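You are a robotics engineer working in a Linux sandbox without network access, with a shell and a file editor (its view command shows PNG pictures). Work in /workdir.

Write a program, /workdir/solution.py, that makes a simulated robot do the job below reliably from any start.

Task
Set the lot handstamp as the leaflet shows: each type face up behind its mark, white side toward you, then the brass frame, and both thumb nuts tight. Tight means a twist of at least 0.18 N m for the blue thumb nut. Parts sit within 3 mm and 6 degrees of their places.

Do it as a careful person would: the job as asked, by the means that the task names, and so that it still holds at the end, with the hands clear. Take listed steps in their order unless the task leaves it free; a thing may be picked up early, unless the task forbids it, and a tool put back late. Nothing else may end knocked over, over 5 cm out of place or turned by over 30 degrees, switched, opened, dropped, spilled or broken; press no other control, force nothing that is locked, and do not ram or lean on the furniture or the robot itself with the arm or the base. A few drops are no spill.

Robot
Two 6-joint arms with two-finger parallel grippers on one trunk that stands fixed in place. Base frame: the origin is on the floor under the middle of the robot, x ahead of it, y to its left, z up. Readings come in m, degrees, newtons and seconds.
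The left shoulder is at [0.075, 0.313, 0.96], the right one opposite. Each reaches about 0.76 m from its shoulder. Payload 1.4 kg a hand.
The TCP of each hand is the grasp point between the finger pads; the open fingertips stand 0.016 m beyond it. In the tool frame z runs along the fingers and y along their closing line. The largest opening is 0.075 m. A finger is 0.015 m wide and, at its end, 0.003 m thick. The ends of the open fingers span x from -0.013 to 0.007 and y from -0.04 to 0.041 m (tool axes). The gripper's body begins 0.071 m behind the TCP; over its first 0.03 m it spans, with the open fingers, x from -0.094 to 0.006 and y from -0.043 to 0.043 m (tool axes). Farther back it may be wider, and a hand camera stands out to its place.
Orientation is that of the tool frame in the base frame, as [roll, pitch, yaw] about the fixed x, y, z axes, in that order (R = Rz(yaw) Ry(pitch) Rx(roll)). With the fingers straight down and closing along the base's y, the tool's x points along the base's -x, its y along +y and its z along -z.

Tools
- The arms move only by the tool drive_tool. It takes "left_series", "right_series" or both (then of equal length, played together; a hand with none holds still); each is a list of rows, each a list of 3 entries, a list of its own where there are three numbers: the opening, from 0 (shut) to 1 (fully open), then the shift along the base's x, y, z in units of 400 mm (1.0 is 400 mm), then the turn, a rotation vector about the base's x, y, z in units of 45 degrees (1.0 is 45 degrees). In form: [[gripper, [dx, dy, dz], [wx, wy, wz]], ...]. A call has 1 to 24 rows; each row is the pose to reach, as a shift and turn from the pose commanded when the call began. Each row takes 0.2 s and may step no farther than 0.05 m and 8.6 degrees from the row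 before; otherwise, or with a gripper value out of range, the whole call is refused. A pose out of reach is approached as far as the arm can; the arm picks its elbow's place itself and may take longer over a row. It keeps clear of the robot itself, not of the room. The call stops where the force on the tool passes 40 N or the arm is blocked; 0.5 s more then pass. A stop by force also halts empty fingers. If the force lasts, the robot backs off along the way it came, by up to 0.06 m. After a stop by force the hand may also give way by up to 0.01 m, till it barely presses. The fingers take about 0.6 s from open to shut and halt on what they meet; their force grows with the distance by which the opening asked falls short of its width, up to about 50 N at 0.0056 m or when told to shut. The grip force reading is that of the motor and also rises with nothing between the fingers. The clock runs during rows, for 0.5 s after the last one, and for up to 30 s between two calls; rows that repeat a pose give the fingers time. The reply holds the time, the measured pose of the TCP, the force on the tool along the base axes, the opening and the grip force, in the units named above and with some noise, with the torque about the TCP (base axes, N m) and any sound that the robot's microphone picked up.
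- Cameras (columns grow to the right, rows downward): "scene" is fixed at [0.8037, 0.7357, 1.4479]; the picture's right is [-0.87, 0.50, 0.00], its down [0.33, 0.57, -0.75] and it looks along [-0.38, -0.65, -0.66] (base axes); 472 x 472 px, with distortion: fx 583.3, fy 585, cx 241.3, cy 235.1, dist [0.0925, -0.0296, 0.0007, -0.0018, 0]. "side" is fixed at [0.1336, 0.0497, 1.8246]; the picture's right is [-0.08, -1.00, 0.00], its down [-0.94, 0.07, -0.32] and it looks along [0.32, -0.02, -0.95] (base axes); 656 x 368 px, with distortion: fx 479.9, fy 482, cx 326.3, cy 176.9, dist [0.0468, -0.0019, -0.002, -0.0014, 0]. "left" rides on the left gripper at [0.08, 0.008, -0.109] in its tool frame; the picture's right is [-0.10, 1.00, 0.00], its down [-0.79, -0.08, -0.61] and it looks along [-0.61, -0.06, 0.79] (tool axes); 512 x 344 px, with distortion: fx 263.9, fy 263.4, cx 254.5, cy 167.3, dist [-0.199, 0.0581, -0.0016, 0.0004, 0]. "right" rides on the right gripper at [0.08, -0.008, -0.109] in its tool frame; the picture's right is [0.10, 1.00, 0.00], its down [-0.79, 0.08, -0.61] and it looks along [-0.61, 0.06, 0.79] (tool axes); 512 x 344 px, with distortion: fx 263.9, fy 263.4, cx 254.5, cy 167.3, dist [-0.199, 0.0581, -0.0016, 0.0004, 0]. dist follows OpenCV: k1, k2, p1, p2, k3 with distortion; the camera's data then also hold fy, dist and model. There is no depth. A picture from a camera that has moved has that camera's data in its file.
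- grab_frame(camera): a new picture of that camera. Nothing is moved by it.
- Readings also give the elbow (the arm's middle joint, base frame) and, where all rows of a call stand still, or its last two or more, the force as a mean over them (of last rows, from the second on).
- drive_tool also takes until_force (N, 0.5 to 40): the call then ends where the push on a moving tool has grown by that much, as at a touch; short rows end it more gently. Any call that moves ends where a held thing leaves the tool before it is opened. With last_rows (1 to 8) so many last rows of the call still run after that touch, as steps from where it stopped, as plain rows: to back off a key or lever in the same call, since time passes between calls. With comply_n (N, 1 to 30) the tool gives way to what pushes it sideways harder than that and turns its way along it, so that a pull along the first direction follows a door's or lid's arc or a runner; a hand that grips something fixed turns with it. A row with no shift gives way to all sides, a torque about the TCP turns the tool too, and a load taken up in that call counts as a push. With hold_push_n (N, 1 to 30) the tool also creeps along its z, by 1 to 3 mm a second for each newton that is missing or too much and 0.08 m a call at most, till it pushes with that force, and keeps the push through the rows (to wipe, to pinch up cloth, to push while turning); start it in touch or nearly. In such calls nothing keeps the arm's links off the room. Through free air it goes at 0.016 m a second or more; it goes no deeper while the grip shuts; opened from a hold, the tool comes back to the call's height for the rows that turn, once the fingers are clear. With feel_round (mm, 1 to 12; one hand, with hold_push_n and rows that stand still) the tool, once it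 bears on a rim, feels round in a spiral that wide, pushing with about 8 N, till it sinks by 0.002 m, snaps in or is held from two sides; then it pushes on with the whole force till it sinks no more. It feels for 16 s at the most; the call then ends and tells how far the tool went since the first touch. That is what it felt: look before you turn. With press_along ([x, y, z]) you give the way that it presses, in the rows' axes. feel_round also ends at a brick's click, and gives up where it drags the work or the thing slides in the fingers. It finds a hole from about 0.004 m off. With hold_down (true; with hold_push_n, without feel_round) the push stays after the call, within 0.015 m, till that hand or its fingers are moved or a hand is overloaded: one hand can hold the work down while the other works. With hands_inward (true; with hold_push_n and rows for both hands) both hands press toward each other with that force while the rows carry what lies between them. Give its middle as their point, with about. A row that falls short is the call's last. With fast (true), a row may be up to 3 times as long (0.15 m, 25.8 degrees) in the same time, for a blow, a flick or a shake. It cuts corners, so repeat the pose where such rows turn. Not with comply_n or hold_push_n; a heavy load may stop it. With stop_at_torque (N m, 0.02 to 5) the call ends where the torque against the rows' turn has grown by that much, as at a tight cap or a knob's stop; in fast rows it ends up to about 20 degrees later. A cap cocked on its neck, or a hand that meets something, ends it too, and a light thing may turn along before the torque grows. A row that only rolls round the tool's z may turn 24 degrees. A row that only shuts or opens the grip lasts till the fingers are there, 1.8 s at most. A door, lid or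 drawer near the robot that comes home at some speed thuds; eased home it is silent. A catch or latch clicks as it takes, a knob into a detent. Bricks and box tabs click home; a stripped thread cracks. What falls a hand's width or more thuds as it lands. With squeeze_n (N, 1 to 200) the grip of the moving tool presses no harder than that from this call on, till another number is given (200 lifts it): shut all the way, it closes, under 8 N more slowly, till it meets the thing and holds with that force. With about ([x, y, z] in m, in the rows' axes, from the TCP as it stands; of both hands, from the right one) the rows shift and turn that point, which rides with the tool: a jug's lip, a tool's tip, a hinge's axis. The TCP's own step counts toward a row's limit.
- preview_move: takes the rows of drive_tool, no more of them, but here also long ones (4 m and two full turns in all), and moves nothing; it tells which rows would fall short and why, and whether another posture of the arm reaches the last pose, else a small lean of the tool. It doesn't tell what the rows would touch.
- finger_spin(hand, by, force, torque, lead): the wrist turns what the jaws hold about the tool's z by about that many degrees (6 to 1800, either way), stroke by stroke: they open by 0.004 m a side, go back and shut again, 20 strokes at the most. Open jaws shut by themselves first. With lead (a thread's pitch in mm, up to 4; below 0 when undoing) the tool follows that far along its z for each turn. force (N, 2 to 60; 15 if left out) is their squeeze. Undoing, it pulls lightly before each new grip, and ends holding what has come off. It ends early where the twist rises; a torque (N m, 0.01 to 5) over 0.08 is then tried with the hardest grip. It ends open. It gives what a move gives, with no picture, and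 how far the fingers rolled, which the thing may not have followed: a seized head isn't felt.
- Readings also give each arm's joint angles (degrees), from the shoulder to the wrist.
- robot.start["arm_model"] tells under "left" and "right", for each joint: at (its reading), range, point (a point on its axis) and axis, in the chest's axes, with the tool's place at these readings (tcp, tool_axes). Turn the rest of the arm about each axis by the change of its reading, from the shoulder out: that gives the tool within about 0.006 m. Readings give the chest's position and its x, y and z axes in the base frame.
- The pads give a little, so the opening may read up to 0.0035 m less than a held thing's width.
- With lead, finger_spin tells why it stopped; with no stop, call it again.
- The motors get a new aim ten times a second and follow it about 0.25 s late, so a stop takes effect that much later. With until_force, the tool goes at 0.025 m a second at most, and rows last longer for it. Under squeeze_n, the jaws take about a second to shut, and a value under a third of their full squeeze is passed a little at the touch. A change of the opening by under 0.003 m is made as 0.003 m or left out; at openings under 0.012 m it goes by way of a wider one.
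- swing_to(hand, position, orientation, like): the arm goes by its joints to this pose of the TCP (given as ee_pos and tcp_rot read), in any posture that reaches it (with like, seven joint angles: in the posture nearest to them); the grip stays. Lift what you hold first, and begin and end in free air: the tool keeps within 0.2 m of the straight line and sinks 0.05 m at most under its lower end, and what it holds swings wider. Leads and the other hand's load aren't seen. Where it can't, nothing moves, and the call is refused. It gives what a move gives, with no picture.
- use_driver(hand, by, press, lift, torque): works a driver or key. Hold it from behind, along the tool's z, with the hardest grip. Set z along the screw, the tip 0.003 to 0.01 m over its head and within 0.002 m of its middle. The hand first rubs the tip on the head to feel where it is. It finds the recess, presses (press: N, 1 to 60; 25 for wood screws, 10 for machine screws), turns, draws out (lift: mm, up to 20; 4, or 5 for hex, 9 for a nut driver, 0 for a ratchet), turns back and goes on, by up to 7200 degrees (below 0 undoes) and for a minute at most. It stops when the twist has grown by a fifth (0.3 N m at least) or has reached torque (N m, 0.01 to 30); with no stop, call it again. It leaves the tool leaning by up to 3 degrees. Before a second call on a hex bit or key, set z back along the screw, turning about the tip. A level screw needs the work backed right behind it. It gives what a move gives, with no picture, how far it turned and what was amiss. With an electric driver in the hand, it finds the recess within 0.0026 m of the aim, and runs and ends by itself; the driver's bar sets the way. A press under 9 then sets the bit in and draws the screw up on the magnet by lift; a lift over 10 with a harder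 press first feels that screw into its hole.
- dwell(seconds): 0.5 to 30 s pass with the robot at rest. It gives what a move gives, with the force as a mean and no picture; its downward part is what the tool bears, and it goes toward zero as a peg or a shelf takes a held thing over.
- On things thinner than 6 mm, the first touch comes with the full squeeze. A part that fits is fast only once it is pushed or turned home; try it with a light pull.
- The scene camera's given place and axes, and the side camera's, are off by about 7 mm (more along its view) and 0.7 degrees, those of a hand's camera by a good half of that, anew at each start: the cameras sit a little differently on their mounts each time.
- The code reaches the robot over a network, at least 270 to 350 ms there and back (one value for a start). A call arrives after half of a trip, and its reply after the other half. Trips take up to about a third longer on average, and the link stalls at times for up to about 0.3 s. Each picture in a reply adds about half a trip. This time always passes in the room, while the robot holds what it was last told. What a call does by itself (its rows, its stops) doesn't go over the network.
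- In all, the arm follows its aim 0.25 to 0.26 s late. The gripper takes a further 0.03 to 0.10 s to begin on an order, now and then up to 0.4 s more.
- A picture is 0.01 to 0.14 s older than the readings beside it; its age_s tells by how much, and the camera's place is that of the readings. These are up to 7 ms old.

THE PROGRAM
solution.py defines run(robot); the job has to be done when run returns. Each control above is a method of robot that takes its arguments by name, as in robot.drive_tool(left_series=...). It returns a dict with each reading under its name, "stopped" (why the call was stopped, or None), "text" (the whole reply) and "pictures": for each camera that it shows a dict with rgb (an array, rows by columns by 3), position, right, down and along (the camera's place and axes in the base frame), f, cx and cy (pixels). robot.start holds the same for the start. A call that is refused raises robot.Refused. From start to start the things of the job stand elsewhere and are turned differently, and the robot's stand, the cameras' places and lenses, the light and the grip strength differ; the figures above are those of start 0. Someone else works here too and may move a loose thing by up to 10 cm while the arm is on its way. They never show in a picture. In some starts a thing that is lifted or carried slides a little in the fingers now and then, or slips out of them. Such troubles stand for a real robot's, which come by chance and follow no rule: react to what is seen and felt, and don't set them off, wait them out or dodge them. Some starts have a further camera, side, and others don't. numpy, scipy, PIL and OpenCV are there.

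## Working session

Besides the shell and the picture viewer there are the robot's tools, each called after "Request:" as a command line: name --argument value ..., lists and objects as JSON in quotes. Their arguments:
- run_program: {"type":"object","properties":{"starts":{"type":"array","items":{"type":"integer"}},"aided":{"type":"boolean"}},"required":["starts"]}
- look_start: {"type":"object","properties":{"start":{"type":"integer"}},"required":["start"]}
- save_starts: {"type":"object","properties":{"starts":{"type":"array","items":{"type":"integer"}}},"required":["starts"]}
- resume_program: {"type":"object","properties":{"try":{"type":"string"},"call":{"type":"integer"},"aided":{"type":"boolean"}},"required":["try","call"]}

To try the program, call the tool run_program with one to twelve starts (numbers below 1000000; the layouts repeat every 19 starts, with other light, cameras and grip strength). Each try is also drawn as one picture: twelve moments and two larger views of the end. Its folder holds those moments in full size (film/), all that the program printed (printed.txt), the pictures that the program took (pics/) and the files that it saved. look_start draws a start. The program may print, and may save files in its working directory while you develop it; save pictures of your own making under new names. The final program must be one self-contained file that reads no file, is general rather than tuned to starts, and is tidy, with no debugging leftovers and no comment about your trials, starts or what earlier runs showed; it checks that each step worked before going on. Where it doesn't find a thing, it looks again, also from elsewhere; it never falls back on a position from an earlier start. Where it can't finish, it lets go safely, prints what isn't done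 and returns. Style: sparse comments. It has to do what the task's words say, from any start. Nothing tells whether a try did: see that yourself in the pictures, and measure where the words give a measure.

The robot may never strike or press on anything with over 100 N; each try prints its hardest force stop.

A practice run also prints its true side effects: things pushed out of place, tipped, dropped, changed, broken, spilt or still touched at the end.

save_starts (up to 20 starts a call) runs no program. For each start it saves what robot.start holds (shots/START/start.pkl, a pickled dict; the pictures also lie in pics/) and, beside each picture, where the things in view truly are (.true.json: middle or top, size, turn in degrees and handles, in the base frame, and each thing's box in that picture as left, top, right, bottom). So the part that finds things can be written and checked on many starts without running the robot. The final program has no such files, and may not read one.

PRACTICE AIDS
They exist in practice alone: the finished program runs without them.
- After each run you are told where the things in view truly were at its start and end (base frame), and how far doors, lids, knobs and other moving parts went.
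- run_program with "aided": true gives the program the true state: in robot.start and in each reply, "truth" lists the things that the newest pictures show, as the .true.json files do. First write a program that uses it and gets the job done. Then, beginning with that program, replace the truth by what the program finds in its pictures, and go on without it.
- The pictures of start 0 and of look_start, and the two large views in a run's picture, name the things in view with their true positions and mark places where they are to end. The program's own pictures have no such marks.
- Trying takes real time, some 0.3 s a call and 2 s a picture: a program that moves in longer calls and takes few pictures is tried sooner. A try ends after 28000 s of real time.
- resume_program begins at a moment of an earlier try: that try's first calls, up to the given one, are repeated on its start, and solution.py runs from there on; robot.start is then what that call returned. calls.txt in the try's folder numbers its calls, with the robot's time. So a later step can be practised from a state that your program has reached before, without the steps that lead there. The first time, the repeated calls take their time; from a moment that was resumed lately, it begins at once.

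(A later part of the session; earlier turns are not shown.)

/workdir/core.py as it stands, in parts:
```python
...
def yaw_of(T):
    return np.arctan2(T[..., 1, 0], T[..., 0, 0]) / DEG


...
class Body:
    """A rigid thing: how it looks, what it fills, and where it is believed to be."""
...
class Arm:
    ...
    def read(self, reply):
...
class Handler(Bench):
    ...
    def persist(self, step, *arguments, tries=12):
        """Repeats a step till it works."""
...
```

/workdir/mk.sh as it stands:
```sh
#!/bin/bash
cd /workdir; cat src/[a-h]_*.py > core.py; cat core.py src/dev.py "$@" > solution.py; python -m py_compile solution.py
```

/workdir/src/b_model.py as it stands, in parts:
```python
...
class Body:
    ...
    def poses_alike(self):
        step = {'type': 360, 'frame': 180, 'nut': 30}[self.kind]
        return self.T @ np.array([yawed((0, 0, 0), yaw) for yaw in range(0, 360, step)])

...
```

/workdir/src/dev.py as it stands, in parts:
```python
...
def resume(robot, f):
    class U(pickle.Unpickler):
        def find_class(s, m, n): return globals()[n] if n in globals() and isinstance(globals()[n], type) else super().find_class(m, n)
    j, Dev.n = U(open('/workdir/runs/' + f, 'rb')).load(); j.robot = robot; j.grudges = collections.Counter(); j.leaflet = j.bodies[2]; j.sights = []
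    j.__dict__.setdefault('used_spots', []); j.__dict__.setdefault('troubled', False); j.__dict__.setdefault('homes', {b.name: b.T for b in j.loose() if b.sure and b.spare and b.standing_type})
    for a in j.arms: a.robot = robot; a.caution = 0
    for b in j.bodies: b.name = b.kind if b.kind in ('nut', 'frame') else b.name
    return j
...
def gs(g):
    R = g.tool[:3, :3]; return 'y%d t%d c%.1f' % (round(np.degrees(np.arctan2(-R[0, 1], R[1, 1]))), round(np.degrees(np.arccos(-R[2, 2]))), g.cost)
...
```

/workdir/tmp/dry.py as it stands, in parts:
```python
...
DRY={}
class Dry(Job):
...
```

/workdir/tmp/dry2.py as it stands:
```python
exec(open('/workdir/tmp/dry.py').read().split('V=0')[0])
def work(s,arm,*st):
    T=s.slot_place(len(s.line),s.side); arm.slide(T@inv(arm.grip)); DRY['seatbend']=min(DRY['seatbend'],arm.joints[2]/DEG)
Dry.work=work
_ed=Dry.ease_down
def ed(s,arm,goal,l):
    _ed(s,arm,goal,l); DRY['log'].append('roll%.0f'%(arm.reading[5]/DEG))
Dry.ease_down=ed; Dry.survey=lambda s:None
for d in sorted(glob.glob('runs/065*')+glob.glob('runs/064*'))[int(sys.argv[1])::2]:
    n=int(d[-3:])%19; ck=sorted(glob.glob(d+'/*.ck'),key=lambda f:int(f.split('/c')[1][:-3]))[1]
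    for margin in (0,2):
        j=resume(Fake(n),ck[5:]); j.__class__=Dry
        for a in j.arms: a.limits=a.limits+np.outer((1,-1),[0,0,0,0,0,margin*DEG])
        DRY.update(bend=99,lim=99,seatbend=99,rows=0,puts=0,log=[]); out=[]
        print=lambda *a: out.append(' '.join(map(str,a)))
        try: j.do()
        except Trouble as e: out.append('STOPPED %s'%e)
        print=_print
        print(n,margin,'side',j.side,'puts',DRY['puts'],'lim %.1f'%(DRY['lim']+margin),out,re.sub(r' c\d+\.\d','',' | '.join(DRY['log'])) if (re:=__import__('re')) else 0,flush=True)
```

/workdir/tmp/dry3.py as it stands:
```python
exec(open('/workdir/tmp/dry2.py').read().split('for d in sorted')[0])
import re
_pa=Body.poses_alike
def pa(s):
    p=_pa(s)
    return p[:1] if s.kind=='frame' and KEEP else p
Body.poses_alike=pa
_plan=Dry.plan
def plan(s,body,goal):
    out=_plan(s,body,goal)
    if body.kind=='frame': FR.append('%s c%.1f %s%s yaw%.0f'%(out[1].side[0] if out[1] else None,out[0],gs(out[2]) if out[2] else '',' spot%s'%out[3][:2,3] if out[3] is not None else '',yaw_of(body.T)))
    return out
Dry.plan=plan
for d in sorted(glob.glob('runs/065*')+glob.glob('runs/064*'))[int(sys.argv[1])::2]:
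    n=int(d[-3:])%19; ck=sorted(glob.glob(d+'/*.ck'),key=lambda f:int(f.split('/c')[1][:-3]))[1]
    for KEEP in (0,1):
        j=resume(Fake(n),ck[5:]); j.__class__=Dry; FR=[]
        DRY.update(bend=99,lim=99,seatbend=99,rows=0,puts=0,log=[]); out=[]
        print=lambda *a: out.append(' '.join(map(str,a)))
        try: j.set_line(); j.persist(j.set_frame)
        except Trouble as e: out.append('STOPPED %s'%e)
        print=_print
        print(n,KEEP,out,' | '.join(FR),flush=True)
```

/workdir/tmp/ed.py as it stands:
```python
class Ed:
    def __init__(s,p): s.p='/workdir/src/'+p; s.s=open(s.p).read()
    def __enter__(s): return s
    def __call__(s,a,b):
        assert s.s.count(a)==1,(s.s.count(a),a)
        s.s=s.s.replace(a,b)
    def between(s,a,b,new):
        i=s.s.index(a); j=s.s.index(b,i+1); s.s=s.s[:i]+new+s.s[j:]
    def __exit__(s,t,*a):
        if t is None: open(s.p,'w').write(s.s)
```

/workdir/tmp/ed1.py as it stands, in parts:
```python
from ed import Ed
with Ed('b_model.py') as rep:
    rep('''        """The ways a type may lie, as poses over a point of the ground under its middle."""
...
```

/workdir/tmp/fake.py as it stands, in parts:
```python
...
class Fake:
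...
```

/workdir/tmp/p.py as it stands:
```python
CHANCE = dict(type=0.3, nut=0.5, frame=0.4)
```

```bash
cd /workdir; sleep 60; ps aux | grep dry3 | head; cat tmp/d0.txt | cut -c1-260; echo; cat tmp/d1.txt | cut -c1-260; ls -d runs/064* runs/065*
```

```text
agent    19194  0.0  0.0   4320  2668 ?        S    10:35   0:00 grep dry3
10 0 ['Trouble: no way to take the type 4', 'Trouble: no way to take the type 4', 'Trouble: no way to take the type 4', 'Trouble: no way to take the type 4', 'Trouble: no way to take the type 4', 'Trouble: no way to take the type 4', 'Trouble: no way to take t
10 1 ['Trouble: no way to take the type 4', 'Trouble: no way to take the type 4', 'Trouble: no way to take the type 4', 'Trouble: no way to take the type 4', 'Trouble: no way to take the type 4', 'Trouble: no way to take the type 4', 'Trouble: no way to take t

5 0 [] r c0.4 y90 t0 c0.0 yaw0
5 1 [] r c0.4 y90 t0 c0.0 yaw0
5 0 [] r c0.5 y90 t0 c0.0 yaw0
5 1 [] r c0.5 y90 t0 c0.0 yaw0
1 0 [] r c15.5 y90 t18 c6.0 spot[-125.    0.] yaw0 | r c1.9 y-90 t0 c0.0 yaw9
1 1 [] r c15.5 y90 t18 c6.0 spot[-125.    0.] yaw0 | r c1.9 y-90 t0 c0.0 yaw9
8 0 [] r c13.7 y-90 t12 c2.5 spot[-125. -160.] yaw0 | l c2.6 y-90 t10 c0.2 yaw12
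8 1 [] r c13.7 y-90 t12 c2.5 spot[-125. -160.] yaw0 | l c2.6 y-90 t10 c0.2 yaw12
12 0 [] r c25.3 y90 t22 c6.9 spot[-125.   40.] yaw-0 | l c9.0 y90 t20 c0.8 yaw-9
12 1 [] r c25.3 y90 t22 c6.9 spot[-125.   40.] yaw-0 | l c9.0 y90 t20 c0.8 yaw-9
15 0 [] r c12.7 y-90 t10 c3.3 spot[-125. -120.] yaw-0 | l c1.8 y-90 t10 c0.2 yaw6
15 1 [] r c12.7 y-90 t10 c3.3 spot[-125. -120.] yaw-0 | l c1.8 y-90 t10 c0.2 yaw6
runs/064_start200
runs/064_start233
runs/064_start235
runs/064_start309
runs/065_start323
runs/065_start324
runs/065_start326
runs/065_start331
runs/065_start334
runs/065_start335
runs/065_start336
runs/065_start338
```

```bash
cd /workdir; pkill -f dry3.py; ls runs/064_start200/*.ck | head -30; cat runs/064_start200/printed.txt | head; head -40 runs/064_start200/trace.txt | cut -c1-220; cat tmp/fake.py | head -30
```

```text
runs/064_start200/c0.ck
runs/064_start200/c116.ck
runs/064_start200/c139.ck
runs/064_start200/c163.ck
runs/064_start200/c185.ck
runs/064_start200/c209.ck
runs/064_start200/c211.ck
runs/064_start200/c212.ck
runs/064_start200/c26.ck
runs/064_start200/c31.ck
runs/064_start200/c51.ck
runs/064_start200/c73.ck
runs/064_start200/c96.ck
Not done: the brass frame, a tight thumb nut, a tight thumb nut
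checkpoint c0 call 0
  view_from [-14.  209.   34.7] 150 (left)
    k001 l t10 0.86 [3.1 0.2 10.0 | 1.5 1.3 -2.6] block:88/265  
  view_from [-14.  239.   34.7] 70 (left)
    k002 l t13 0.86 [0.7 -0.1 0.1 | 0.1 0.2 0.0] block:90/204  
    k003 l t13 0.82 [-0.0 0.1 -0.1 | -0.0 0.0 -0.0] block:89/204  
   stock +type E[-45.0 261.2 0.0 | -0.0 0.0 -0.4]! +type 9[-45.2 305.3 -0.0 | -0.0 -0.0 0.7]! +type 2[-45.2 217.1 -0.0 | 0.0 0.0 -1.4]! +type 3[17.3 261.2 0.0 | 0.0 0.0 0.4]! +type L[-45.2 173.2 -0.0 | 0.0 -0.0 -0.6]! +t
  view_from [ -45.  -209.    34.7] 150 (right)
    k004 r t26 0.79 [4.9 -6.1 9.4 | -2.0 1.3 2.5] block:92/264  
  view_from [ -45.  -239.    34.7] 70 (right)
    k005 r t30 0.82 [1.5 1.0 -0.4 | 0.1 0.1 0.3] block:89/265  
    k006 r t30 0.82 [-0.1 -0.1 -0.0 | -0.0 0.0 -0.0] block:88/265  
   stock +type O[-44.9 -305.3 -0.0 | 0.0 -0.0 0.0]! +type F[-45.0 -173.0 -0.0 | -0.0 -0.0 0.1]! +type 1[-45.0 -217.1 -0.0 | -0.0 -0.0 -0.1]! +type T[-44.9 -261.2 -0.0 | -0.0 -0.0 -0.0]! +nut[24.8 -265.3 -0.0 | 0.0 -0.1 7
  view_from [ 120 -160   15] 90
    k007 r t35 0.60 [0.4 -4.3 -1.8 | -0.3 0.0 -0.1] block:94/141  
    k008 r t35 0.89 [-0.0 0.0 0.1 | 0.0 -0.0 0.0] block:98/141  
   stock +frame[115.2 -213.0 12.0 | 0.0 0.0 0.1]!
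  view_from [ 0.  0. 25.] 60
    k009 r t41 0.92 [1.0 -2.8 -2.1 | -0.6 -0.2 0.0] block:91/488  
    k010 r t41 0.93 [-0.0 0.0 -0.0 | -0.0 -0.0 0.0] block:91/490  
done survey clock 41 cpu 7
checkpoint c26 call 26
  view_from [ 17.1 173.4  18.7] 55 None -0.5 0
    k011 l t53 0.86 [1.5 1.0 -0.6 | 0.3 0.1 0.1] block:87/335 ?:95/74  
    k012 l t53 0.84 [0.1 -0.1 0.1 | 0.0 -0.0 0.0] block:86/337 4:77/88  
   stock +type 5[17.1 305.7 -0.0 | -0.0 -0.0 1.2]! +type 4[17.2 172.9 -0.0 | -0.0 -0.0 -0.6]!
done choose_side clock 53 cpu 10
checkpoint c31 call 31
  pick left type 3[17.2 261.5 -0.0 | -0.1 -0.0 1.0] y-90 t0 c0.0
    k013 l t68 0.71 [1.4 -0.2 0.9 | -0.5 -0.2 0.1] block:56/25 3:36/68  
    k014 l t71 0.76 [-0.5 1.7 -0.5 | -0.2 0.1 0.2] block:42/14 E:75/83 3:44/75 7:81/60 5:91/77  
     send 2 [16.9 261.5 37.4 | -0.0 0.1 -89.1] F[-0.4, 1.1, -0.3] M[0.02, 0.0, 0.02] o15.4 f16
    k015 l t78 0.76 [-0.4 0.7 -0.8 | -0.1 0.1 0.2] E:79/101 9:67/120 2:81/57 3:77/44 7:76/32 5:81/113  
    k016 l t80 0.76 [0.6 -0.1 -0.6 | -0.0 -0.1 -0.0] block:74/12 3:80/46 held [16.4 261.6 44.0 | 1.1 -0.2 1.1]  TRUE[-0.4 -0.2 -0.8] y-0 t0/1
    k017 l t84 0.75 [-0.2 0.4 -0.7 | 0.5 -0.1 -0.2] block:81/301 3:77/57 held [-4.4 45.1 56.8 | -0.8 4.0 -0.3]  TRUE[ 0.2 -0.3 -0.6] y0 t4/4
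    k018 l t86 0.76 [-0.6 1.0 -0.4 | 0.2 0.2 -0.0] block:76/307 3:75/39 held [-3.7 47.1 32.9 | -0.1 4.4 0.0]  TRUE[-0.6 -0.1 -0.6] y-0 t4/4
     work [2.4 47.1 17.6 | -0.4 3.5 -0.4] F[-0.9, -1.4, 3.4] M[-0.02, 0.01, 0.01] o15.4 f16
     work [2.3 49.4 16.8 | -0.8 -0.6 -0.0] F[0.5, -2.7, 1.9] M[-0.02, 0.03, 0.02] o15.4 f16
    k019 l t97 0.71 [-1.5 0.2 -0.5 | -0.1 0.4 0.0] block:83/247 3:77/27 held [0.5 50.6 16.6 | 0.4 -0.2 -0.1]  TRUE[-0.4 -0.4 -0.4] y0 t1/0
    k020 l t100 0.73 [-0.0 -0.2 -0.7 | 0.2 -0.1 -0.1] block:71/389 3:40/78  
import sys,pickle,json,glob,time; sys.path.insert(0,'/workdir')
import numpy as np
exec(open('/workdir/core.py').read()+open('/workdir/src/dev.py').read())
ORG={0:(528,100),1:(528,-100),2:(428,-50),3:(528,100),4:(428,-50),5:(428,-100),6:(428,-100),7:(428,-100),8:(478,50),9:(428,-50),10:(428,0),11:(528,-100),12:(528,0),13:(528,50),14:(528,50),15:(478,0),16:(528,100),17:(478,50),18:(478,50)}
FRAME_PLACE=(115,-213,12)
class Fake:
    Refused=Exception
    def __init__(s,n): s.start=pickle.load(open(f'/workdir/shots/{n}/start.pkl','rb'))
def job(n):
    j=Job(Fake(n))
    for a in j.arms: a.base=pose(-np.array((*ORG[n%19],722.)))
    return j
print=_print
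```

```bash
cd /workdir; cat > tmp/dry3.py <<'E'
exec(open('/workdir/tmp/dry2.py').read().split('for d in sorted')[0])
import re
_pa=Body.poses_alike
def pa(s):
    p=_pa(s)
    return p[:1] if s.kind=='frame' and KEEP else p
Body.poses_alike=pa
_plan=Dry.plan
def plan(s,body,goal):
    out=_plan(s,body,goal)
    if body.kind=='frame': FR.append('%s c%.1f %s%s yaw%.0f'%(out[1].side[0] if out[1] else None,out[0],gs(out[2]) if out[2] else '',' spot%s'%out[3][:2,3] if out[3] is not None else '',yaw_of(body.T)))
    return out
Dry.plan=plan
for d in sorted(glob.glob('runs/06[578]*'))[int(sys.argv[1])::2]:
    n=int(d[-3:])%19
    for ck in sorted(glob.glob(d+'/*.ck'),key=lambda f:int(f.split('/c')[1][:-3]))[8:]:
        if len(resume(Fake(n),ck[5:]).line)==8: break
    else: continue
    for KEEP in (0,1):
        j=resume(Fake(n),ck[5:]); j.__class__=Dry; FR=[]
        DRY.update(bend=99,lim=99,seatbend=99,rows=0,puts=0,log=[]); out=[]
        print=lambda *a: out.append(' '.join(map(str,a)))
        try: j.persist(j.set_frame,tries=2)
        except Trouble as e: out.append('STOPPED %s'%e)
        print=_print
        print(n,d[5:],KEEP,out,' | '.join(FR),flush=True)
E
(timeout 250 python tmp/dry3.py 0 > tmp/d0.txt 2>&1 &) ; timeout 250 python tmp/dry3.py 1 > tmp/d1.txt 2>&1; sleep 8; cat tmp/d0.txt tmp/d1.txt | sort -n | cut -c1-220
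```

```text
0 065_start323 0 [] r c18.7 y90 t28 c7.5 spot[-125.    0.] yaw-0 | l c0.8 y90 t0 c0.0 yaw-10
0 065_start323 1 [] r c18.7 y90 t28 c7.5 spot[-125.    0.] yaw-0 | l c0.8 y90 t0 c0.0 yaw-10
0 068_start380 0 [] r c18.7 y90 t28 c7.5 spot[-125.    0.] yaw0 | l c0.9 y90 t0 c0.0 yaw-12
0 068_start380 1 [] r c18.7 y90 t28 c7.5 spot[-125.    0.] yaw0 | l c0.9 y90 t0 c0.0 yaw-12
1 065_start324 0 [] r c15.7 y90 t18 c6.0 spot[-125.    0.] yaw0 | r c2.0 y-90 t10 c0.2 yaw9
1 065_start324 1 [] r c15.7 y90 t18 c6.0 spot[-125.    0.] yaw0 | r c2.0 y-90 t10 c0.2 yaw9
3 065_start326 0 [] r c21.8 y90 t36 c8.5 spot[-125.    0.] yaw0 | l c1.3 y90 t0 c0.0 yaw-9
3 065_start326 1 [] r c21.8 y90 t36 c8.5 spot[-125.    0.] yaw0 | l c1.3 y90 t0 c0.0 yaw-9
4 068_start346 0 [] r c0.3 y90 t0 c0.0 yaw0
4 068_start346 1 [] r c0.3 y90 t0 c0.0 yaw0
7 067_start349 0 [] r c0.4 y90 t0 c0.0 yaw-0
7 067_start349 1 [] r c0.4 y90 t0 c0.0 yaw-0
8 065_start331 0 [] r c13.5 y-90 t12 c2.5 spot[-125. -160.] yaw-0 | l c1.8 y-90 t10 c0.2 yaw11
8 065_start331 1 [] r c13.5 y-90 t12 c2.5 spot[-125. -160.] yaw-0 | l c1.8 y-90 t10 c0.2 yaw11
9 067_start351 0 [] r c0.3 y90 t0 c0.0 yaw0
9 067_start351 1 [] r c0.3 y90 t0 c0.0 yaw0
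11 065_start334 0 [] r c14.1 y90 t16 c5.3 spot[-110.    0.] yaw0 | r c1.8 y90 t10 c0.2 yaw-2
11 065_start334 1 [] r c14.1 y90 t16 c5.3 spot[-110.    0.] yaw0 | r c1.8 y90 t10 c0.2 yaw-2
12 065_start335 0 [] r c26.1 y90 t22 c6.9 spot[-125.    0.] yaw0 | r c11.7 y90 t30 c1.9 yaw-6
12 065_start335 1 [] r c26.1 y90 t22 c6.9 spot[-125.    0.] yaw0 | r c11.7 y90 t30 c1.9 yaw-6
12 067_start354 0 [] r c25.6 y90 t22 c6.9 spot[-125.   40.] yaw0 | l c9.2 y90 t20 c0.8 yaw-11
12 067_start354 1 [] r c25.6 y90 t22 c6.9 spot[-125.   40.] yaw0 | l c9.2 y90 t20 c0.8 yaw-11
12 067_start373 0 ['Trouble: the frame was not found', 'Trouble: the frame was not found', 'STOPPED the frame was not found'] 
12 067_start373 1 ['Trouble: the frame was not found', 'Trouble: the frame was not found', 'STOPPED the frame was not found'] 
13 065_start336 0 [] r c22.5 y-90 t20 c6.7 spot[-125. -120.] yaw0 | l c6.3 y-90 t30 c1.9 yaw10
13 065_start336 1 [] r c22.5 y-90 t20 c6.7 spot[-125. -120.] yaw0 | l c6.3 y-90 t30 c1.9 yaw10
14 067_start356 0 [] r c21.9 y-90 t18 c6.0 spot[-125. -160.] yaw0 | l c5.9 y-90 t30 c1.9 yaw10
14 067_start356 1 [] r c21.9 y-90 t18 c6.0 spot[-125. -160.] yaw0 | l c5.9 y-90 t30 c1.9 yaw10
15 065_start338 0 [] r c12.7 y-90 t10 c3.3 spot[-125. -120.] yaw0 | l c1.8 y-90 t10 c0.2 yaw11
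15 065_start338 1 [] r c12.7 y-90 t10 c3.3 spot[-125. -120.] yaw0 | l c1.8 y-90 t10 c0.2 yaw11
17 067_start359 0 [] r c13.6 y-90 t12 c2.5 spot[-125. -160.] yaw-0 | l c1.8 y-90 t10 c0.2 yaw10
17 067_start359 1 [] r c13.6 y-90 t12 c2.5 spot[-125. -160.] yaw-0 | l c1.8 y-90 t10 c0.2 yaw10
18 067_start360 0 [] r c13.7 y-90 t12 c2.5 spot[-125. -160.] yaw-0 | l c2.3 y-90 t10 c0.2 yaw12
18 067_start360 1 [] r c13.7 y-90 t12 c2.5 spot[-125. -160.] yaw-0 | l c2.3 y-90 t10 c0.2 yaw12
```

```bash
cd /workdir; PYTHONPATH=tmp python - <<'E'
from ed import Ed
with Ed('b_model.py') as rep:
    rep("""        step = {'type': 360, 'frame': 180, 'nut': 30}[self.kind]
""","""        step = 30 if self.kind == 'nut' else 360
""")
E
echo "PART, ROUNDS, TILT, YS = 'type 9', 6, 40, (-200, 260)" > tmp/p.py; ./mk.sh src/x14.py src/x17.py tmp/p.py; grep -n "Trouble\|pick\|spot \|put " runs/068_start346/trace.txt | cut -c1-170 | sed -n 1,70p
```

```text
25:  pick left type 3[16.6 262.1 0.0 | -0.0 -0.0 2.0] y90 t0 c0.0
31:  put left [-56.0 0.0 0.0 | 0.0 0.0 -60.0]
34:  pick right type 3[-55.6 1.3 -0.0 | 0.0 -0.0 -59.7] y90 t10 c0.2
49:  pick left type 9[-44.9 305.5 -0.0 | -0.2 -0.0 0.2] y-90 t20 c1.8
56:>> Trouble: stopped in row 11 (left hand): the held thing left the tool; the commanded pose is now the measured one
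69:  pick right type ?[-106.6 174.8 -5.1 | -44.2 98.7 -98.7] y-90 t70 c14.5
76:  put right [-47.1 15.4 6.9 | -29.6 -110.4 110.4]
82:  pick right type ?[-46.7 15.0 6.9 | -30.9 -109.5 109.5] y-90 t40 c5.2
88:  put right [-112.0 -80.0 -12.0 | 0.0 0.0 0.0]
93:  pick left type 9[-110.9 -76.8 -12.0 | 0.1 -0.0 2.0] y-90 t20 c2.7
108:  pick left type 2[-45.2 217.1 0.0 | -0.2 0.1 1.2] y-90 t20 c1.8
124:  pick left type 7[17.1 217.1 -0.0 | -0.1 -0.1 0.2] y-90 t20 c1.8
139:  pick left type 4[23.1 152.9 0.0 | -0.2 -0.1 95.0] y-90 t25 c3.2
146:>> Trouble: stopped in row 15 (left hand): the held thing left the tool; the commanded pose is now the measured one
163:  pick right type ?[-141.5 121.2 -5.1 | -76.5 -56.7 56.6] y90 t105 c9.0
169:>> Trouble: unseen
174:  put right [-64.9 -24.6 6.9 | -29.6 110.4 -110.4]
187:  pick right type ?[-68.4 -26.2 6.9 | 87.8 23.4 23.4] y90 t65 c9.0
196:  put right [-56.0 -80.0 0.0 | 0.0 0.0 30.0]
198:>> Trouble: stopped in row 20 (right hand): the held thing left the tool; the commanded pose is now the measured one
227:  pick right type ?[-117.2 -100.9 -5.2 | -44.9 -98.2 98.1] y-90 t65 c9.0
228:>> Trouble: a pose was out of reach
238:  pick right type ?[-117.2 -100.9 -5.2 | -44.9 -98.2 98.1] y-90 t65 c9.0
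244:  put right [-56.0 40.0 0.0 | -0.0 -0.0 -120.0]
246:>> Trouble: stopped in row 5 (right hand): the held thing left the tool; the commanded pose is now the measured one
267:  pick right type ?[-98.6 -101.6 2.5 | 127.4 21.9 -104.1] y180 t95 c9.0
273:  put right [-47.4 14.8 13.3 | 99.2 57.3 -84.3]
279:  pick right type ?[-50.0 14.1 15.2 | 100.3 57.9 -78.4] y180 t50 c7.1
285:  put right [-56.0 0.0 0.0 | 0.0 0.0 -30.0]
290:  pick left type 4[-56.6 0.9 0.0 | -0.0 0.0 -30.5] y-90 t30 c3.8
305:  pick right type T[-45.1 -261.1 0.1 | 0.1 0.1 -1.4] y90 t30 c3.8
320:  pick right type O[-45.4 -305.2 -0.1 | -0.0 0.2 0.9] y-90 t20 c1.8
336:  pick right type L[-45.3 172.9 -0.2 | -0.4 0.2 0.4] y90 t30 c3.8
364:  pick right frame[114.8 -212.9 11.9 | 0.1 0.2 0.1] y90 t0 c0.0
442:  pick right nut[24.9 -195.0 -0.4 | -0.2 0.2 137.3] y150 t10 c0.2
575:  pick right nut[43.9 -267.0 -0.1 | 0.1 -0.0 -40.4] y90 t0 c0.0
```

Request:
run_program --starts '[384,386,388,393]' --aided true

```text
start 384: the program ran to its end; ended at 1703 s after 724 calls; force stops 0; side effects: none; picture: runs/069_start384/film.png
truly, at the start (base frame, m): figure nine type middle [0.383, 0.255, 0.74], turned -90.0 degrees; figure two type middle [0.383, 0.167, 0.74], turned -90.0 degrees; letter l type middle [0.383, 0.123, 0.74], turned -90.0 degrees; figure three type middle [0.445, 0.211, 0.74], turned -90.0 degrees; figure seven type middle [0.445, 0.167, 0.74], turned -90.0 degrees; figure four type middle [0.451, 0.103, 0.74], turned 6.0 degrees; letter t type middle [0.383, -0.311, 0.74], turned -90.0 degrees; letter o type middle [0.383, -0.355, 0.74], turned -90.0 degrees; brass clamp frame middle [0.543, -0.263, 0.738], turned -90.0 degrees; blue thumb nut middle [0.453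, -0.245, 0.728], turned -90.0 degrees; blue thumb nut middle [0.472, -0.317, 0.728], turned 123.0 degrees; packing carton front flap middle [0.47, 0.415, 0.87], turned to 6.0 degrees (shut -90.0, open 60.0); letter f type middle [0.383, -0.223, 0.74], turned -90.0 degrees; figure one type middle [0.383, -0.267, 0.74], turned -90.0 degrees; packing carton left flap middle [0.53, 0.5, 0.866], turned to 7.0 degrees (shut -90.0, open 60.0); handstamp block middle [0.428, -0.05, 0.744], turned -90.0 degrees
truly, at the end (base frame, m): figure nine type middle [0.37, -0.052, 0.74], turned -90.0 degrees; figure two type middle [0.317, 0.069, 0.728], turned 90.0 degrees; letter l type middle [0.383, 0.123, 0.74], turned -90.0 degrees; figure three type middle [0.445, 0.211, 0.74], turned -90.0 degrees; figure seven type middle [0.445, 0.167, 0.74], turned -90.0 degrees; figure four type middle [0.451, 0.102, 0.74], turned 5.0 degrees; letter t type middle [0.383, -0.311, 0.74], turned -90.0 degrees; letter o type middle [0.383, -0.355, 0.74], turned -90.0 degrees; brass clamp frame middle [0.543, -0.263, 0.738], turned -90.0 degrees; blue thumb nut middle [0.453, -0.245, 0.728], turned -90.0 degrees; blue thumb nut middle [0.472, -0.317, 0.728], turned 123.0 degrees; packing carton front flap middle [0.47, 0.415, 0.87], turned to 6.0 degrees (shut -90.0, open 60.0); packing carton left flap middle [0.53, 0.5, 0.866], turned to 7.0 degrees (shut -90.0, open 60.0); figure one type middle [0.383, -0.267, 0.74], turned -90.0 degrees; packing carton right flap middle [0.53, 0.33, 0.866], turned to 5.0 degrees (shut -90.0, open 60.0); dispatch card middle [0.43, 0.65, 0.71], turned -87.0 degrees
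truly, parts that move: packing carton front flap turns from -90 (shut) to 60 (open) degrees: 6 at the start, 6 to 6 on the way, 6 at the end; packing carton left flap turns from -90 (shut) to 60 (open) degrees: 7 at the start, 7 to 7 on the way, 7 at the end; packing carton right flap turns from -90 (shut) to 60 (open) degrees: 5 at the start, 5 to 5 on the way, 5 at the end; packing carton back flap turns from -90 (shut) to 60 (open) degrees: 4 at the start, 4 to 4 on the way, 4 at the end
['type 1', 'type E', 'type F']
round 0 took 67 s
  lies figure nine type [-65.  67.   7.] t90
Trouble: no room for the fingers at the type ?
Trouble: a pose was out of reach
round 1 took 175 s
  lies figure nine type [ -7. -28.  32.] t76
round 2 took 85 s
  lies figure nine type [-134.   31.   -5.] t90
round 3 took 125 s
  lies figure nine type [-50.  14.  10.] t100
round 4 took 97 s
  lies figure nine type [-119. -124.   -2.] t100
round 5 took 90 s
  lies figure nine type [  6. 158.  11.] t90 figure two type [-44. 238.   7.] t90 letter e type [-46. 287.   7.] t90
Trouble: a pose was out of reach
Trouble: a pose was out of reach
Trouble: something holds the left hand back
Trouble: no room for the fingers at the type ?
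round 6 took 837 s
Not done: type L, type O, type T, type 4, type 7, type 2, type 9, type 3, the brass frame, a tight thumb nut, a tight thumb nut

start 386: the program ran to its end; ended at 1433 s after 515 calls; force stops 0; side effects: none; picture: runs/069_start386/film.png
truly, at the start (base frame, m): figure nine type middle [0.383, 0.205, 0.74], turned -90.0 degrees; figure two type middle [0.383, 0.117, 0.74], turned -90.0 degrees; letter l type middle [0.383, 0.073, 0.74], turned -90.0 degrees; figure three type middle [0.445, 0.161, 0.74], turned -90.0 degrees; figure seven type middle [0.445, 0.117, 0.74], turned -90.0 degrees; figure four type middle [0.445, 0.073, 0.74], turned -90.0 degrees; letter t type middle [0.383, -0.361, 0.74], turned -90.0 degrees; letter o type middle [0.383, -0.405, 0.74], turned -90.0 degrees; brass clamp frame middle [0.543, -0.313, 0.738], turned -90.0 degrees; blue thumb nut middle [0.453, -0.295, 0.728], turned -90.0 degrees; blue thumb nut middle [0.453, -0.365, 0.728], turned -90.0 degrees; letter e type middle [0.383, 0.161, 0.74], turned -90.0 degrees; letter f type middle [0.383, -0.273, 0.74], turned -90.0 degrees; stamp leaflet middle [0.56, 0.018, 0.867], turned -90.0 degrees; figure five type middle [0.445, 0.205, 0.74], turned -90.0 degrees; figure one type middle [0.383, -0.317, 0.74], turned -90.0 degrees
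truly, at the end (base frame, m): figure nine type middle [0.284, 0.14, 0.728], turned 107.0 degrees; figure two type middle [0.383, 0.117, 0.74], turned -90.0 degrees; letter l type middle [0.383, 0.073, 0.74], turned -90.0 degrees; figure three type middle [0.445, 0.161, 0.74], turned -90.0 degrees; figure seven type middle [0.445, 0.117, 0.74], turned -90.0 degrees; figure four type middle [0.445, 0.073, 0.74], turned -90.0 degrees; letter t type middle [0.371, -0.06, 0.74], turned -150.0 degrees; letter o type middle [0.384, -0.44, 0.724], turned 90.0 degrees; brass clamp frame middle [0.543, -0.313, 0.738], turned -90.0 degrees; blue thumb nut middle [0.453, -0.295, 0.728], turned -90.0 degrees; blue thumb nut middle [0.453, -0.365, 0.728], turned -90.0 degrees; packing carton front flap middle [0.47, 0.365, 0.87], turned to 6.0 degrees (shut -90.0, open 60.0); packing carton left flap middle [0.53, 0.45, 0.866], turned to 7.0 degrees (shut -90.0, open 60.0); letter f type middle [0.383, -0.273, 0.74], turned -90.0 degrees; packing carton right flap middle [0.53, 0.28, 0.866], turned to 5.0 degrees (shut -90.0, open 60.0); packing carton middle [0.53, 0.365, 0.773], turned -90.0 degrees
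truly, parts that move: packing carton right flap turns from -90 (shut) to 60 (open) degrees: 5 at the start, 5 to 5 on the way, 5 at the end; packing carton front flap turns from -90 (shut) to 60 (open) degrees: 6 at the start, 6 to 6 on the way, 6 at the end; packing carton left flap turns from -90 (shut) to 60 (open) degrees: 7 at the start, 7 to 7 on the way, 7 at the end; packing carton back flap turns from -90 (shut) to 60 (open) degrees: 4 at the start, 4 to 4 on the way, 4 at the end
['type 1', 'type E', 'type F']
round 0 took 66 s
  lies figure nine type [ -19. -204.   10.] t97 letter t type [ -44. -282.    7.] t90 letter o type [ -45. -337.    3.] t126 figure one type [ -45. -239.    7.] t90
Trouble: a pose was out of reach
Trouble: something holds the right hand back
Trouble: no room for the fingers at the type ?
Trouble: a pose was out of reach
round 1 took 678 s
  lies figure nine type [ -65. -119.    7.] t90 letter t type [-67.  26.  10.] t100 letter o type [ -44. -340.    2.] t120
round 2 took 74 s
  lies figure nine type [ -16. -144.    7.] t90 letter t type [-67.  26.  10.] t100 letter o type [ -44. -340.    2.] t120
round 3 took 142 s
  lies figure nine type [-144.  240.    6.] t180 letter t type [-95.  27.  -5.] t90 letter o type [ -44. -340.    2.] t120
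Trouble: no way to take the type 9
Trouble: no way to take the type 9
Trouble: no way to take the type 9
Trouble: no way to take the type 9
Trouble: a pose was out of reach
Trouble: a pose was out of reach
Trouble: no way to take the type 9
Trouble: no way to take the type 9
Trouble: no way to take the type 9
Trouble: no way to take the type 9
Trouble: no way to take the type 9
Trouble: no way to take the type 9
Stopped: no way to take the type 9
Not done: type L, type O, type T, type 4, type 7, type 2, type 9, type 3, the brass frame, a tight thumb nut, a tight thumb nut

start 388: the program ran to its end; ended at 1282 s after 531 calls; force stops 0; side effects: none; picture: runs/069_start388/film.png
truly, at the start (base frame, m): figure nine type middle [0.43, 0.369, 0.74], turned 12.0 degrees; figure two type middle [0.433, 0.267, 0.74], turned -90.0 degrees; letter l type middle [0.433, 0.223, 0.74], turned -90.0 degrees; figure three type middle [0.495, 0.311, 0.74], turned -90.0 degrees; figure seven type middle [0.495, 0.267, 0.74], turned -90.0 degrees; figure four type middle [0.495, 0.223, 0.74], turned -90.0 degrees; letter t type middle [0.433, -0.211, 0.74], turned -90.0 degrees; letter o type middle [0.433, -0.255, 0.74], turned -90.0 degrees; brass clamp frame middle [0.593, -0.163, 0.738], turned -90.0 degrees; blue thumb nut middle [0.503, -0.145, 0.728], turned -90.0 degrees; blue thumb nut middle [0.514, -0.21, 0.728], turned -145.0 degrees; packing carton front flap middle [0.52, 0.515, 0.87], turned to 6.0 degrees (shut -90.0, open 60.0); packing carton right flap middle [0.58, 0.43, 0.866], turned to 5.0 degrees (shut -90.0, open 60.0); letter e type middle [0.433, 0.311, 0.74], turned -90.0 degrees; packing carton left flap middle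 [0.58, 0.6, 0.866], turned to 7.0 degrees (shut -90.0, open 60.0); figure five type middle [0.495, 0.355, 0.74], turned -90.0 degrees
truly, at the end (base frame, m): figure nine type middle [0.419, 0.092, 0.74], turned -90.0 degrees; figure two type middle [0.433, 0.267, 0.74], turned -90.0 degrees; letter l type middle [0.433, 0.223, 0.74], turned -90.0 degrees; figure three type middle [0.495, 0.311, 0.74], turned -90.0 degrees; figure seven type middle [0.422, 0.053, 0.74], turned -90.0 degrees; figure four type middle [0.366, 0.052, 0.728], turned -90.0 degrees; letter t type middle [0.433, -0.211, 0.74], turned -90.0 degrees; letter o type middle [0.433, -0.255, 0.74], turned -90.0 degrees; brass clamp frame middle [0.593, -0.163, 0.738], turned -90.0 degrees; blue thumb nut middle [0.503, -0.145, 0.728], turned -90.0 degrees; blue thumb nut middle [0.514, -0.21, 0.728], turned -145.0 degrees; packing carton front flap middle [0.52, 0.515, 0.87], turned to 6.0 degrees (shut -90.0, open 60.0); letter e type middle [0.433, 0.311, 0.74], turned -90.0 degrees; packing carton right flap middle [0.58, 0.43, 0.866], turned to 5.0 degrees (shut -90.0, open 60.0); figure five type middle [0.495, 0.355, 0.74], turned -90.0 degrees; packing carton left flap middle [0.58, 0.6, 0.866], turned to 7.0 degrees (shut -90.0, open 60.0)
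truly, parts that move: packing carton front flap turns from -90 (shut) to 60 (open) degrees: 6 at the start, 6 to 6 on the way, 6 at the end; packing carton right flap turns from -90 (shut) to 60 (open) degrees: 5 at the start, 5 to 5 on the way, 5 at the end; packing carton left flap turns from -90 (shut) to 60 (open) degrees: 7 at the start, 7 to 7 on the way, 7 at the end
['type 1', 'type 5', 'type E', 'type F']
round 0 took 25 s
  lies figure nine type [-59.  57.  10.] t100
Trouble: stopped in row 5 (right hand): the held thing left the tool; the commanded pose is now the measured one
round 1 took 152 s
  lies figure nine type [-61.  -2.   7.] t90
Trouble: no room for the fingers at the type ?
round 2 took 97 s
  lies figure nine type [  -9. -155.    7.] t90
round 3 took 130 s
  lies figure nine type [-99. -55.  -2.] t100
round 4 took 84 s
  lies figure nine type [ 38. 186.  11.] t103
Trouble: the type L is not where it was
Trouble: stopped in row 7 (left hand): the held thing left the tool; the commanded pose is now the measured one
Trouble: stopped in row 9 (left hand): the held thing left the tool; the commanded pose is now the measured one
Trouble: something holds the left hand back
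round 5 took 446 s
  lies figure nine type [-151. -116.   -5.] t90
round 6 took 149 s
Not done: type L, type O, type T, type 4, type 7, type 2, type 9, type 3, the brass frame, a tight thumb nut, a tight thumb nut

start 393: the program ran to its end; ended at 1049 s after 468 calls; force stops 0; side effects: none; picture: runs/069_start393/film.png
truly, at the start (base frame, m): figure nine type middle [0.483, 0.355, 0.74], turned -90.0 degrees; figure two type middle [0.483, 0.267, 0.74], turned -90.0 degrees; letter l type middle [0.483, 0.223, 0.74], turned -90.0 degrees; figure three type middle [0.545, 0.311, 0.74], turned -90.0 degrees; figure seven type middle [0.545, 0.267, 0.74], turned -90.0 degrees; figure four type middle [0.545, 0.223, 0.74], turned -90.0 degrees; letter t type middle [0.483, -0.211, 0.74], turned -90.0 degrees; letter o type middle [0.483, -0.264, 0.74], turned 34.0 degrees; brass clamp frame middle [0.643, -0.163, 0.738], turned -90.0 degrees; blue thumb nut middle [0.54, -0.156, 0.728], turned -29.0 degrees; blue thumb nut middle [0.553, -0.215, 0.728], turned -90.0 degrees; packing carton front flap middle [0.57, 0.515, 0.87], turned to 6.0 degrees (shut -90.0, open 60.0); letter e type middle [0.483, 0.311, 0.74], turned -90.0 degrees; packing carton right flap middle [0.63, 0.43, 0.866], turned to 5.0 degrees (shut -90.0, open 60.0); figure five type middle [0.545, 0.355, 0.74], turned -90.0 degrees; figure one type middle [0.483, -0.167, 0.74], turned -90.0 degrees
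truly, at the end (base frame, m): figure nine type middle [0.476, 0.049, 0.74], turned -90.0 degrees; figure two type middle [0.483, 0.267, 0.74], turned -90.0 degrees; letter l type middle [0.483, 0.223, 0.74], turned -90.0 degrees; figure three type middle [0.545, 0.311, 0.74], turned -90.0 degrees; figure seven type middle [0.545, 0.267, 0.74], turned -90.0 degrees; figure four type middle [0.545, 0.223, 0.74], turned -90.0 degrees; letter t type middle [0.483, -0.211, 0.74], turned -90.0 degrees; letter o type middle [0.483, -0.264, 0.74], turned 34.0 degrees; brass clamp frame middle [0.643, -0.163, 0.738], turned -90.0 degrees; blue thumb nut middle [0.538, -0.158, 0.728], turned -20.0 degrees; blue thumb nut middle [0.553, -0.215, 0.728], turned -90.0 degrees; packing carton front flap middle [0.57, 0.515, 0.87], turned to 6.0 degrees (shut -90.0, open 60.0); letter e type middle [0.483, 0.311, 0.74], turned -90.0 degrees; figure five type middle [0.545, 0.355, 0.74], turned -90.0 degrees; packing carton right flap middle [0.63, 0.43, 0.866], turned to 5.0 degrees (shut -90.0, open 60.0); packing carton left flap middle [0.63, 0.6, 0.866], turned to 7.0 degrees (shut -90.0, open 60.0)
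truly, parts that move: packing carton front flap turns from -90 (shut) to 60 (open) degrees: 6 at the start, 6 to 6 on the way, 6 at the end; packing carton right flap turns from -90 (shut) to 60 (open) degrees: 5 at the start, 5 to 5 on the way, 5 at the end; packing carton left flap turns from -90 (shut) to 60 (open) degrees: 7 at the start, 7 to 7 on the way, 7 at the end
['type 1', 'type E', 'type F']
round 0 took 66 s
  lies figure nine type [-58.  36.  10.] t100
round 1 took 101 s
  lies figure nine type [  36. -192.    7.] t90
round 2 took 120 s
  lies
Trouble: the type 9 is not where it was
round 3 took 93 s
  lies figure nine type [  1. -26.  27.] t95
round 4 took 147 s
  lies figure nine type [-42. 122.   7.] t90
round 5 took 138 s
  lies figure nine type [ -3. 138.   7.] t90
round 6 took 166 s
Not done: type L, type O, type T, type 4, type 7, type 2, type 9, type 3, the brass frame, a tight thumb nut, a tight thumb nut
```

```bash
cd /workdir; n=$(grep -n "t180" runs/069_start386/trace.txt | head -1 | cut -d: -f1); tail -n +$((n-3)) runs/069_start386/trace.txt | cut -c1-210 | head -50; ls runs/069_start386/*.ck
```

```text
    k027 r t176 0.81 [2.0 -0.2 -0.7 | 0.1 -0.5 0.3] block:57/25 ?:78/51  
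    k028 r t176 0.84 [0.1 -0.0 0.0 | 0.0 -0.0 -0.0] block:58/29 ?:86/39 T:46/64  
   stock +type T[-43.0 -279.9 -0.0 | 0.1 0.0 -173.2]
    k029 r t180 0.90 [-0.3 -0.9 -0.3 | 0.1 0.1 -0.2] block:85/43 F:76/72 nut:95/71 ?:100/25 T:32/56  
    k030 r t180 0.91 [0.0 -0.0 0.0 | 0.0 -0.0 -0.0] block:90/44 F:62/71 nut:100/70 ?:94/31 L:61/54  
   stock -type T[-43.0 -279.9 -0.0 | 0.1 0.0 -173.2] +type L[-43.6 -280.9 0.0 | -0.0 0.0 15.3]
     send 2 [-45.4 -249.8 21.5 | 19.1 -20.0 86.9] F[-0.7, 0.0, 3.9] M[0.03, 0.0, -0.03] o15.1 f17
    k031 r t185 0.86 [-0.2 0.1 -0.1 | 0.0 0.1 0.0] F:92/38 nut:93/82 ?:100/7 L:38/42  
    k032 r t187 0.71 [0.3 -0.3 -0.1 | -0.1 -0.1 0.1] block:89/17 ?:4/6 L:22/89 held [-43.1 -222.3 50.2 | 89.9 -1.4 -0.5]  TRUE[ 0.5  1.1 -0.3] y86 t90/90
  put right [-56.0 0.0 0.0 | 0.0 0.0 60.0]
>> Trouble: a pose was out of reach
  clear_hand
     send 3 [-117.8 -20.9 61.7 | -57.3 20.4 135.4] F[-0.4, 0.0, -0.2] M[0.05, 0.0, 0.03] o15.1 f17
     send 4 [-117.3 -20.9 101.8 | -57.1 20.6 135.3] F[-0.2, -0.1, -0.6] M[0.04, -0.01, -0.03] o15.1 f16
    k033 r t199 0.87 [-0.4 1.2 0.9 | 0.2 -0.3 -0.1] block:88/455 ?:69/20 held [-114.2 -23.5 71.4 | 15.4 9.8 53.8]  TRUE[ 0.6  0.2 -0.3] y-0 t19/18
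  put right [-56.0 0.0 0.0 | 0.0 0.0 30.0]
    k034 r t203 0.89 [-0.6 1.1 -2.1 | 0.1 -0.1 0.0] block:90/577 ?:65/21 held [-56.9 1.0 34.0 | 12.9 3.3 30.1]  TRUE[-0.1 -0.5 -0.3] y-0 t14/13
    k035 r t210 0.88 [0.1 -0.1 -0.5 | -0.1 -0.0 -0.0] block:95/524 ?:26/24  
  view_from [-56.    0.9  18.7] 55 None 30.1 0
    k036 r t215 0.88 [-0.9 -1.3 1.5 | -0.2 -0.3 0.3] block:93/469  
  view_from [-45.1 172.8  18.7] 55 None 0.2 0
    k037 r t218 0.81 [1.8 -1.0 0.1 | -0.1 0.0 -0.2] block:91/241 L:77/103  
  view_from [-45.  172.8  18.8] 55 None 0.2 4
    k038 r t221 0.82 [0.2 -0.3 -0.2 | -0.0 0.1 -0.1] block:89/236 L:74/124  
  view_from [ -43.6 -280.9   18.7] 55 None 15.3 0
    k039 r t227 0.75 [-0.4 2.8 -0.9 | 0.3 -0.0 0.0] block:80/199 L:15/42  
   stock -type L[-43.6 -280.9 0.0 | -0.0 0.0 15.3]
  view_from [ -35.8 -182.4   15. ] 90
    k040 r t230 0.80 [0.5 -1.1 0.7 | 0.0 -0.0 -0.1] block:87/330  
   spot type 0.00 type ? mid[ -44.8 -282.     6.9] t90 TRUE 9[ -19. -204.   10.] y270 t97 T[ -44. -282.    7.] y182 t90 O[ -45. -337.    3.] y180 t126 1[-44. -21.   7.] y208 t90
   stock +type ?[-45.3 -264.2 6.9 | 90.0 1.1 1.1]
  view_from [ -44.8 -282.9    6.9] 55 None 451.4 4
    k041 r t240 0.67 [1.1 1.2 0.6 | -0.1 -0.1 0.2] block:70/50 ?:100/27  
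   spot type 0.00 type ? mid[ -44.7 -282.1    6.8] t90! TRUE 9[ -19. -204.   10.] y270 t97 T[ -44. -282.    7.] y182 t90 O[ -45. -337.    3.] y180 t126 1[-44. -21.   7.] y208 t90
   stock -type ?[-45.1 -264.4 6.9 | 90.0 1.4 1.4] +type ?[-45.1 -264.3 6.8 | 90.1 1.0 1.0]!
  pick right type ?[-45.1 -264.3 6.8 | 90.1 1.0 1.0] y-90 t65 c9.0
    k042 r t259 0.83 [-0.7 1.1 -0.7 | 0.1 0.3 0.3] ?:32/38  
    k043 r t261 0.82 [-0.8 -0.8 -0.1 | 0.0 0.3 -0.3] nut:96/64 ?:43/35  
     settle 1.2 [-0.0 -0.2 -2.2 | -0.2 -0.3 -0.1] F[0.1, -2.3, 4.4] M[-0.07, -0.03, 0.01] o30.0 f0
     send 2 [-45.5 -291.2 21.4 | 19.8 20.2 -87.3] F[0.0, -1.6, 3.3] M[-0.01, 0.0, 0.03] o15.4 f17
    k044 r t268 0.74 [-0.5 -0.2 0.2 | -0.0 0.2 -0.1] nut:88/68 ?:51/34  
    k045 r t270 0.88 [0.1 -0.7 0.2 | 0.1 -0.0 -0.1] ?:85/36 held [-45.8 -263.1 50.5 | 90.6 1.0 0.3]  TRUE[ 0.6 -0.1 -0.3] y66 t90/91
  put right [-56.0 0.0 0.0 | 0.0 0.0 120.0]
    k046 r t278 0.75 [0.5 -1.0 2.3 | 0.1 -0.2 0.0] block:79/306 ?:83/35 held [-59.9 -2.2 34.3 | 7.7 14.0 119.5]  TRUE[-1.6 -0.9  0.5] y-0 t13/13
    k047 r t287 0.77 [0.0 0.4 0.2 | 0.0 -0.1 0.1] block:83/373 ?:7/32  
  view_from [-46.1   7.2  18.7] 55 None 120.0 0
    k048 r t293 0.84 [1.1 1.8 -1.6 | -0.0 -0.0 0.0] block:92/527 ?:7/57  
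  view_from [ -35.8 -182.4   15. ] 90
    k049 r t298 0.87 [-1.7 -0.1 0.2 | -0.0 -0.0 -0.0] block:87/272  
   spot type 0.00 type ? mid[ -17.  -203.2    6.9] t90 TRUE 9[ -19. -204.   10.] y270 t97 T[-64.  24.  10.] y115 t100 O[ -44. -340.    2.] y180 t120 1[-41. -23.   7.] y205 t90
runs/069_start386/c0.ck
runs/069_start386/c23.ck
runs/069_start386/c311.ck
runs/069_start386/c316.ck
runs/069_start386/c354.ck
runs/069_start386/c359.ck
runs/069_start386/c421.ck
runs/069_start386/c426.ck
runs/069_start386/c512.ck
runs/069_start386/c514.ck
runs/069_start386/c59.ck
runs/069_start386/c64.ck
```

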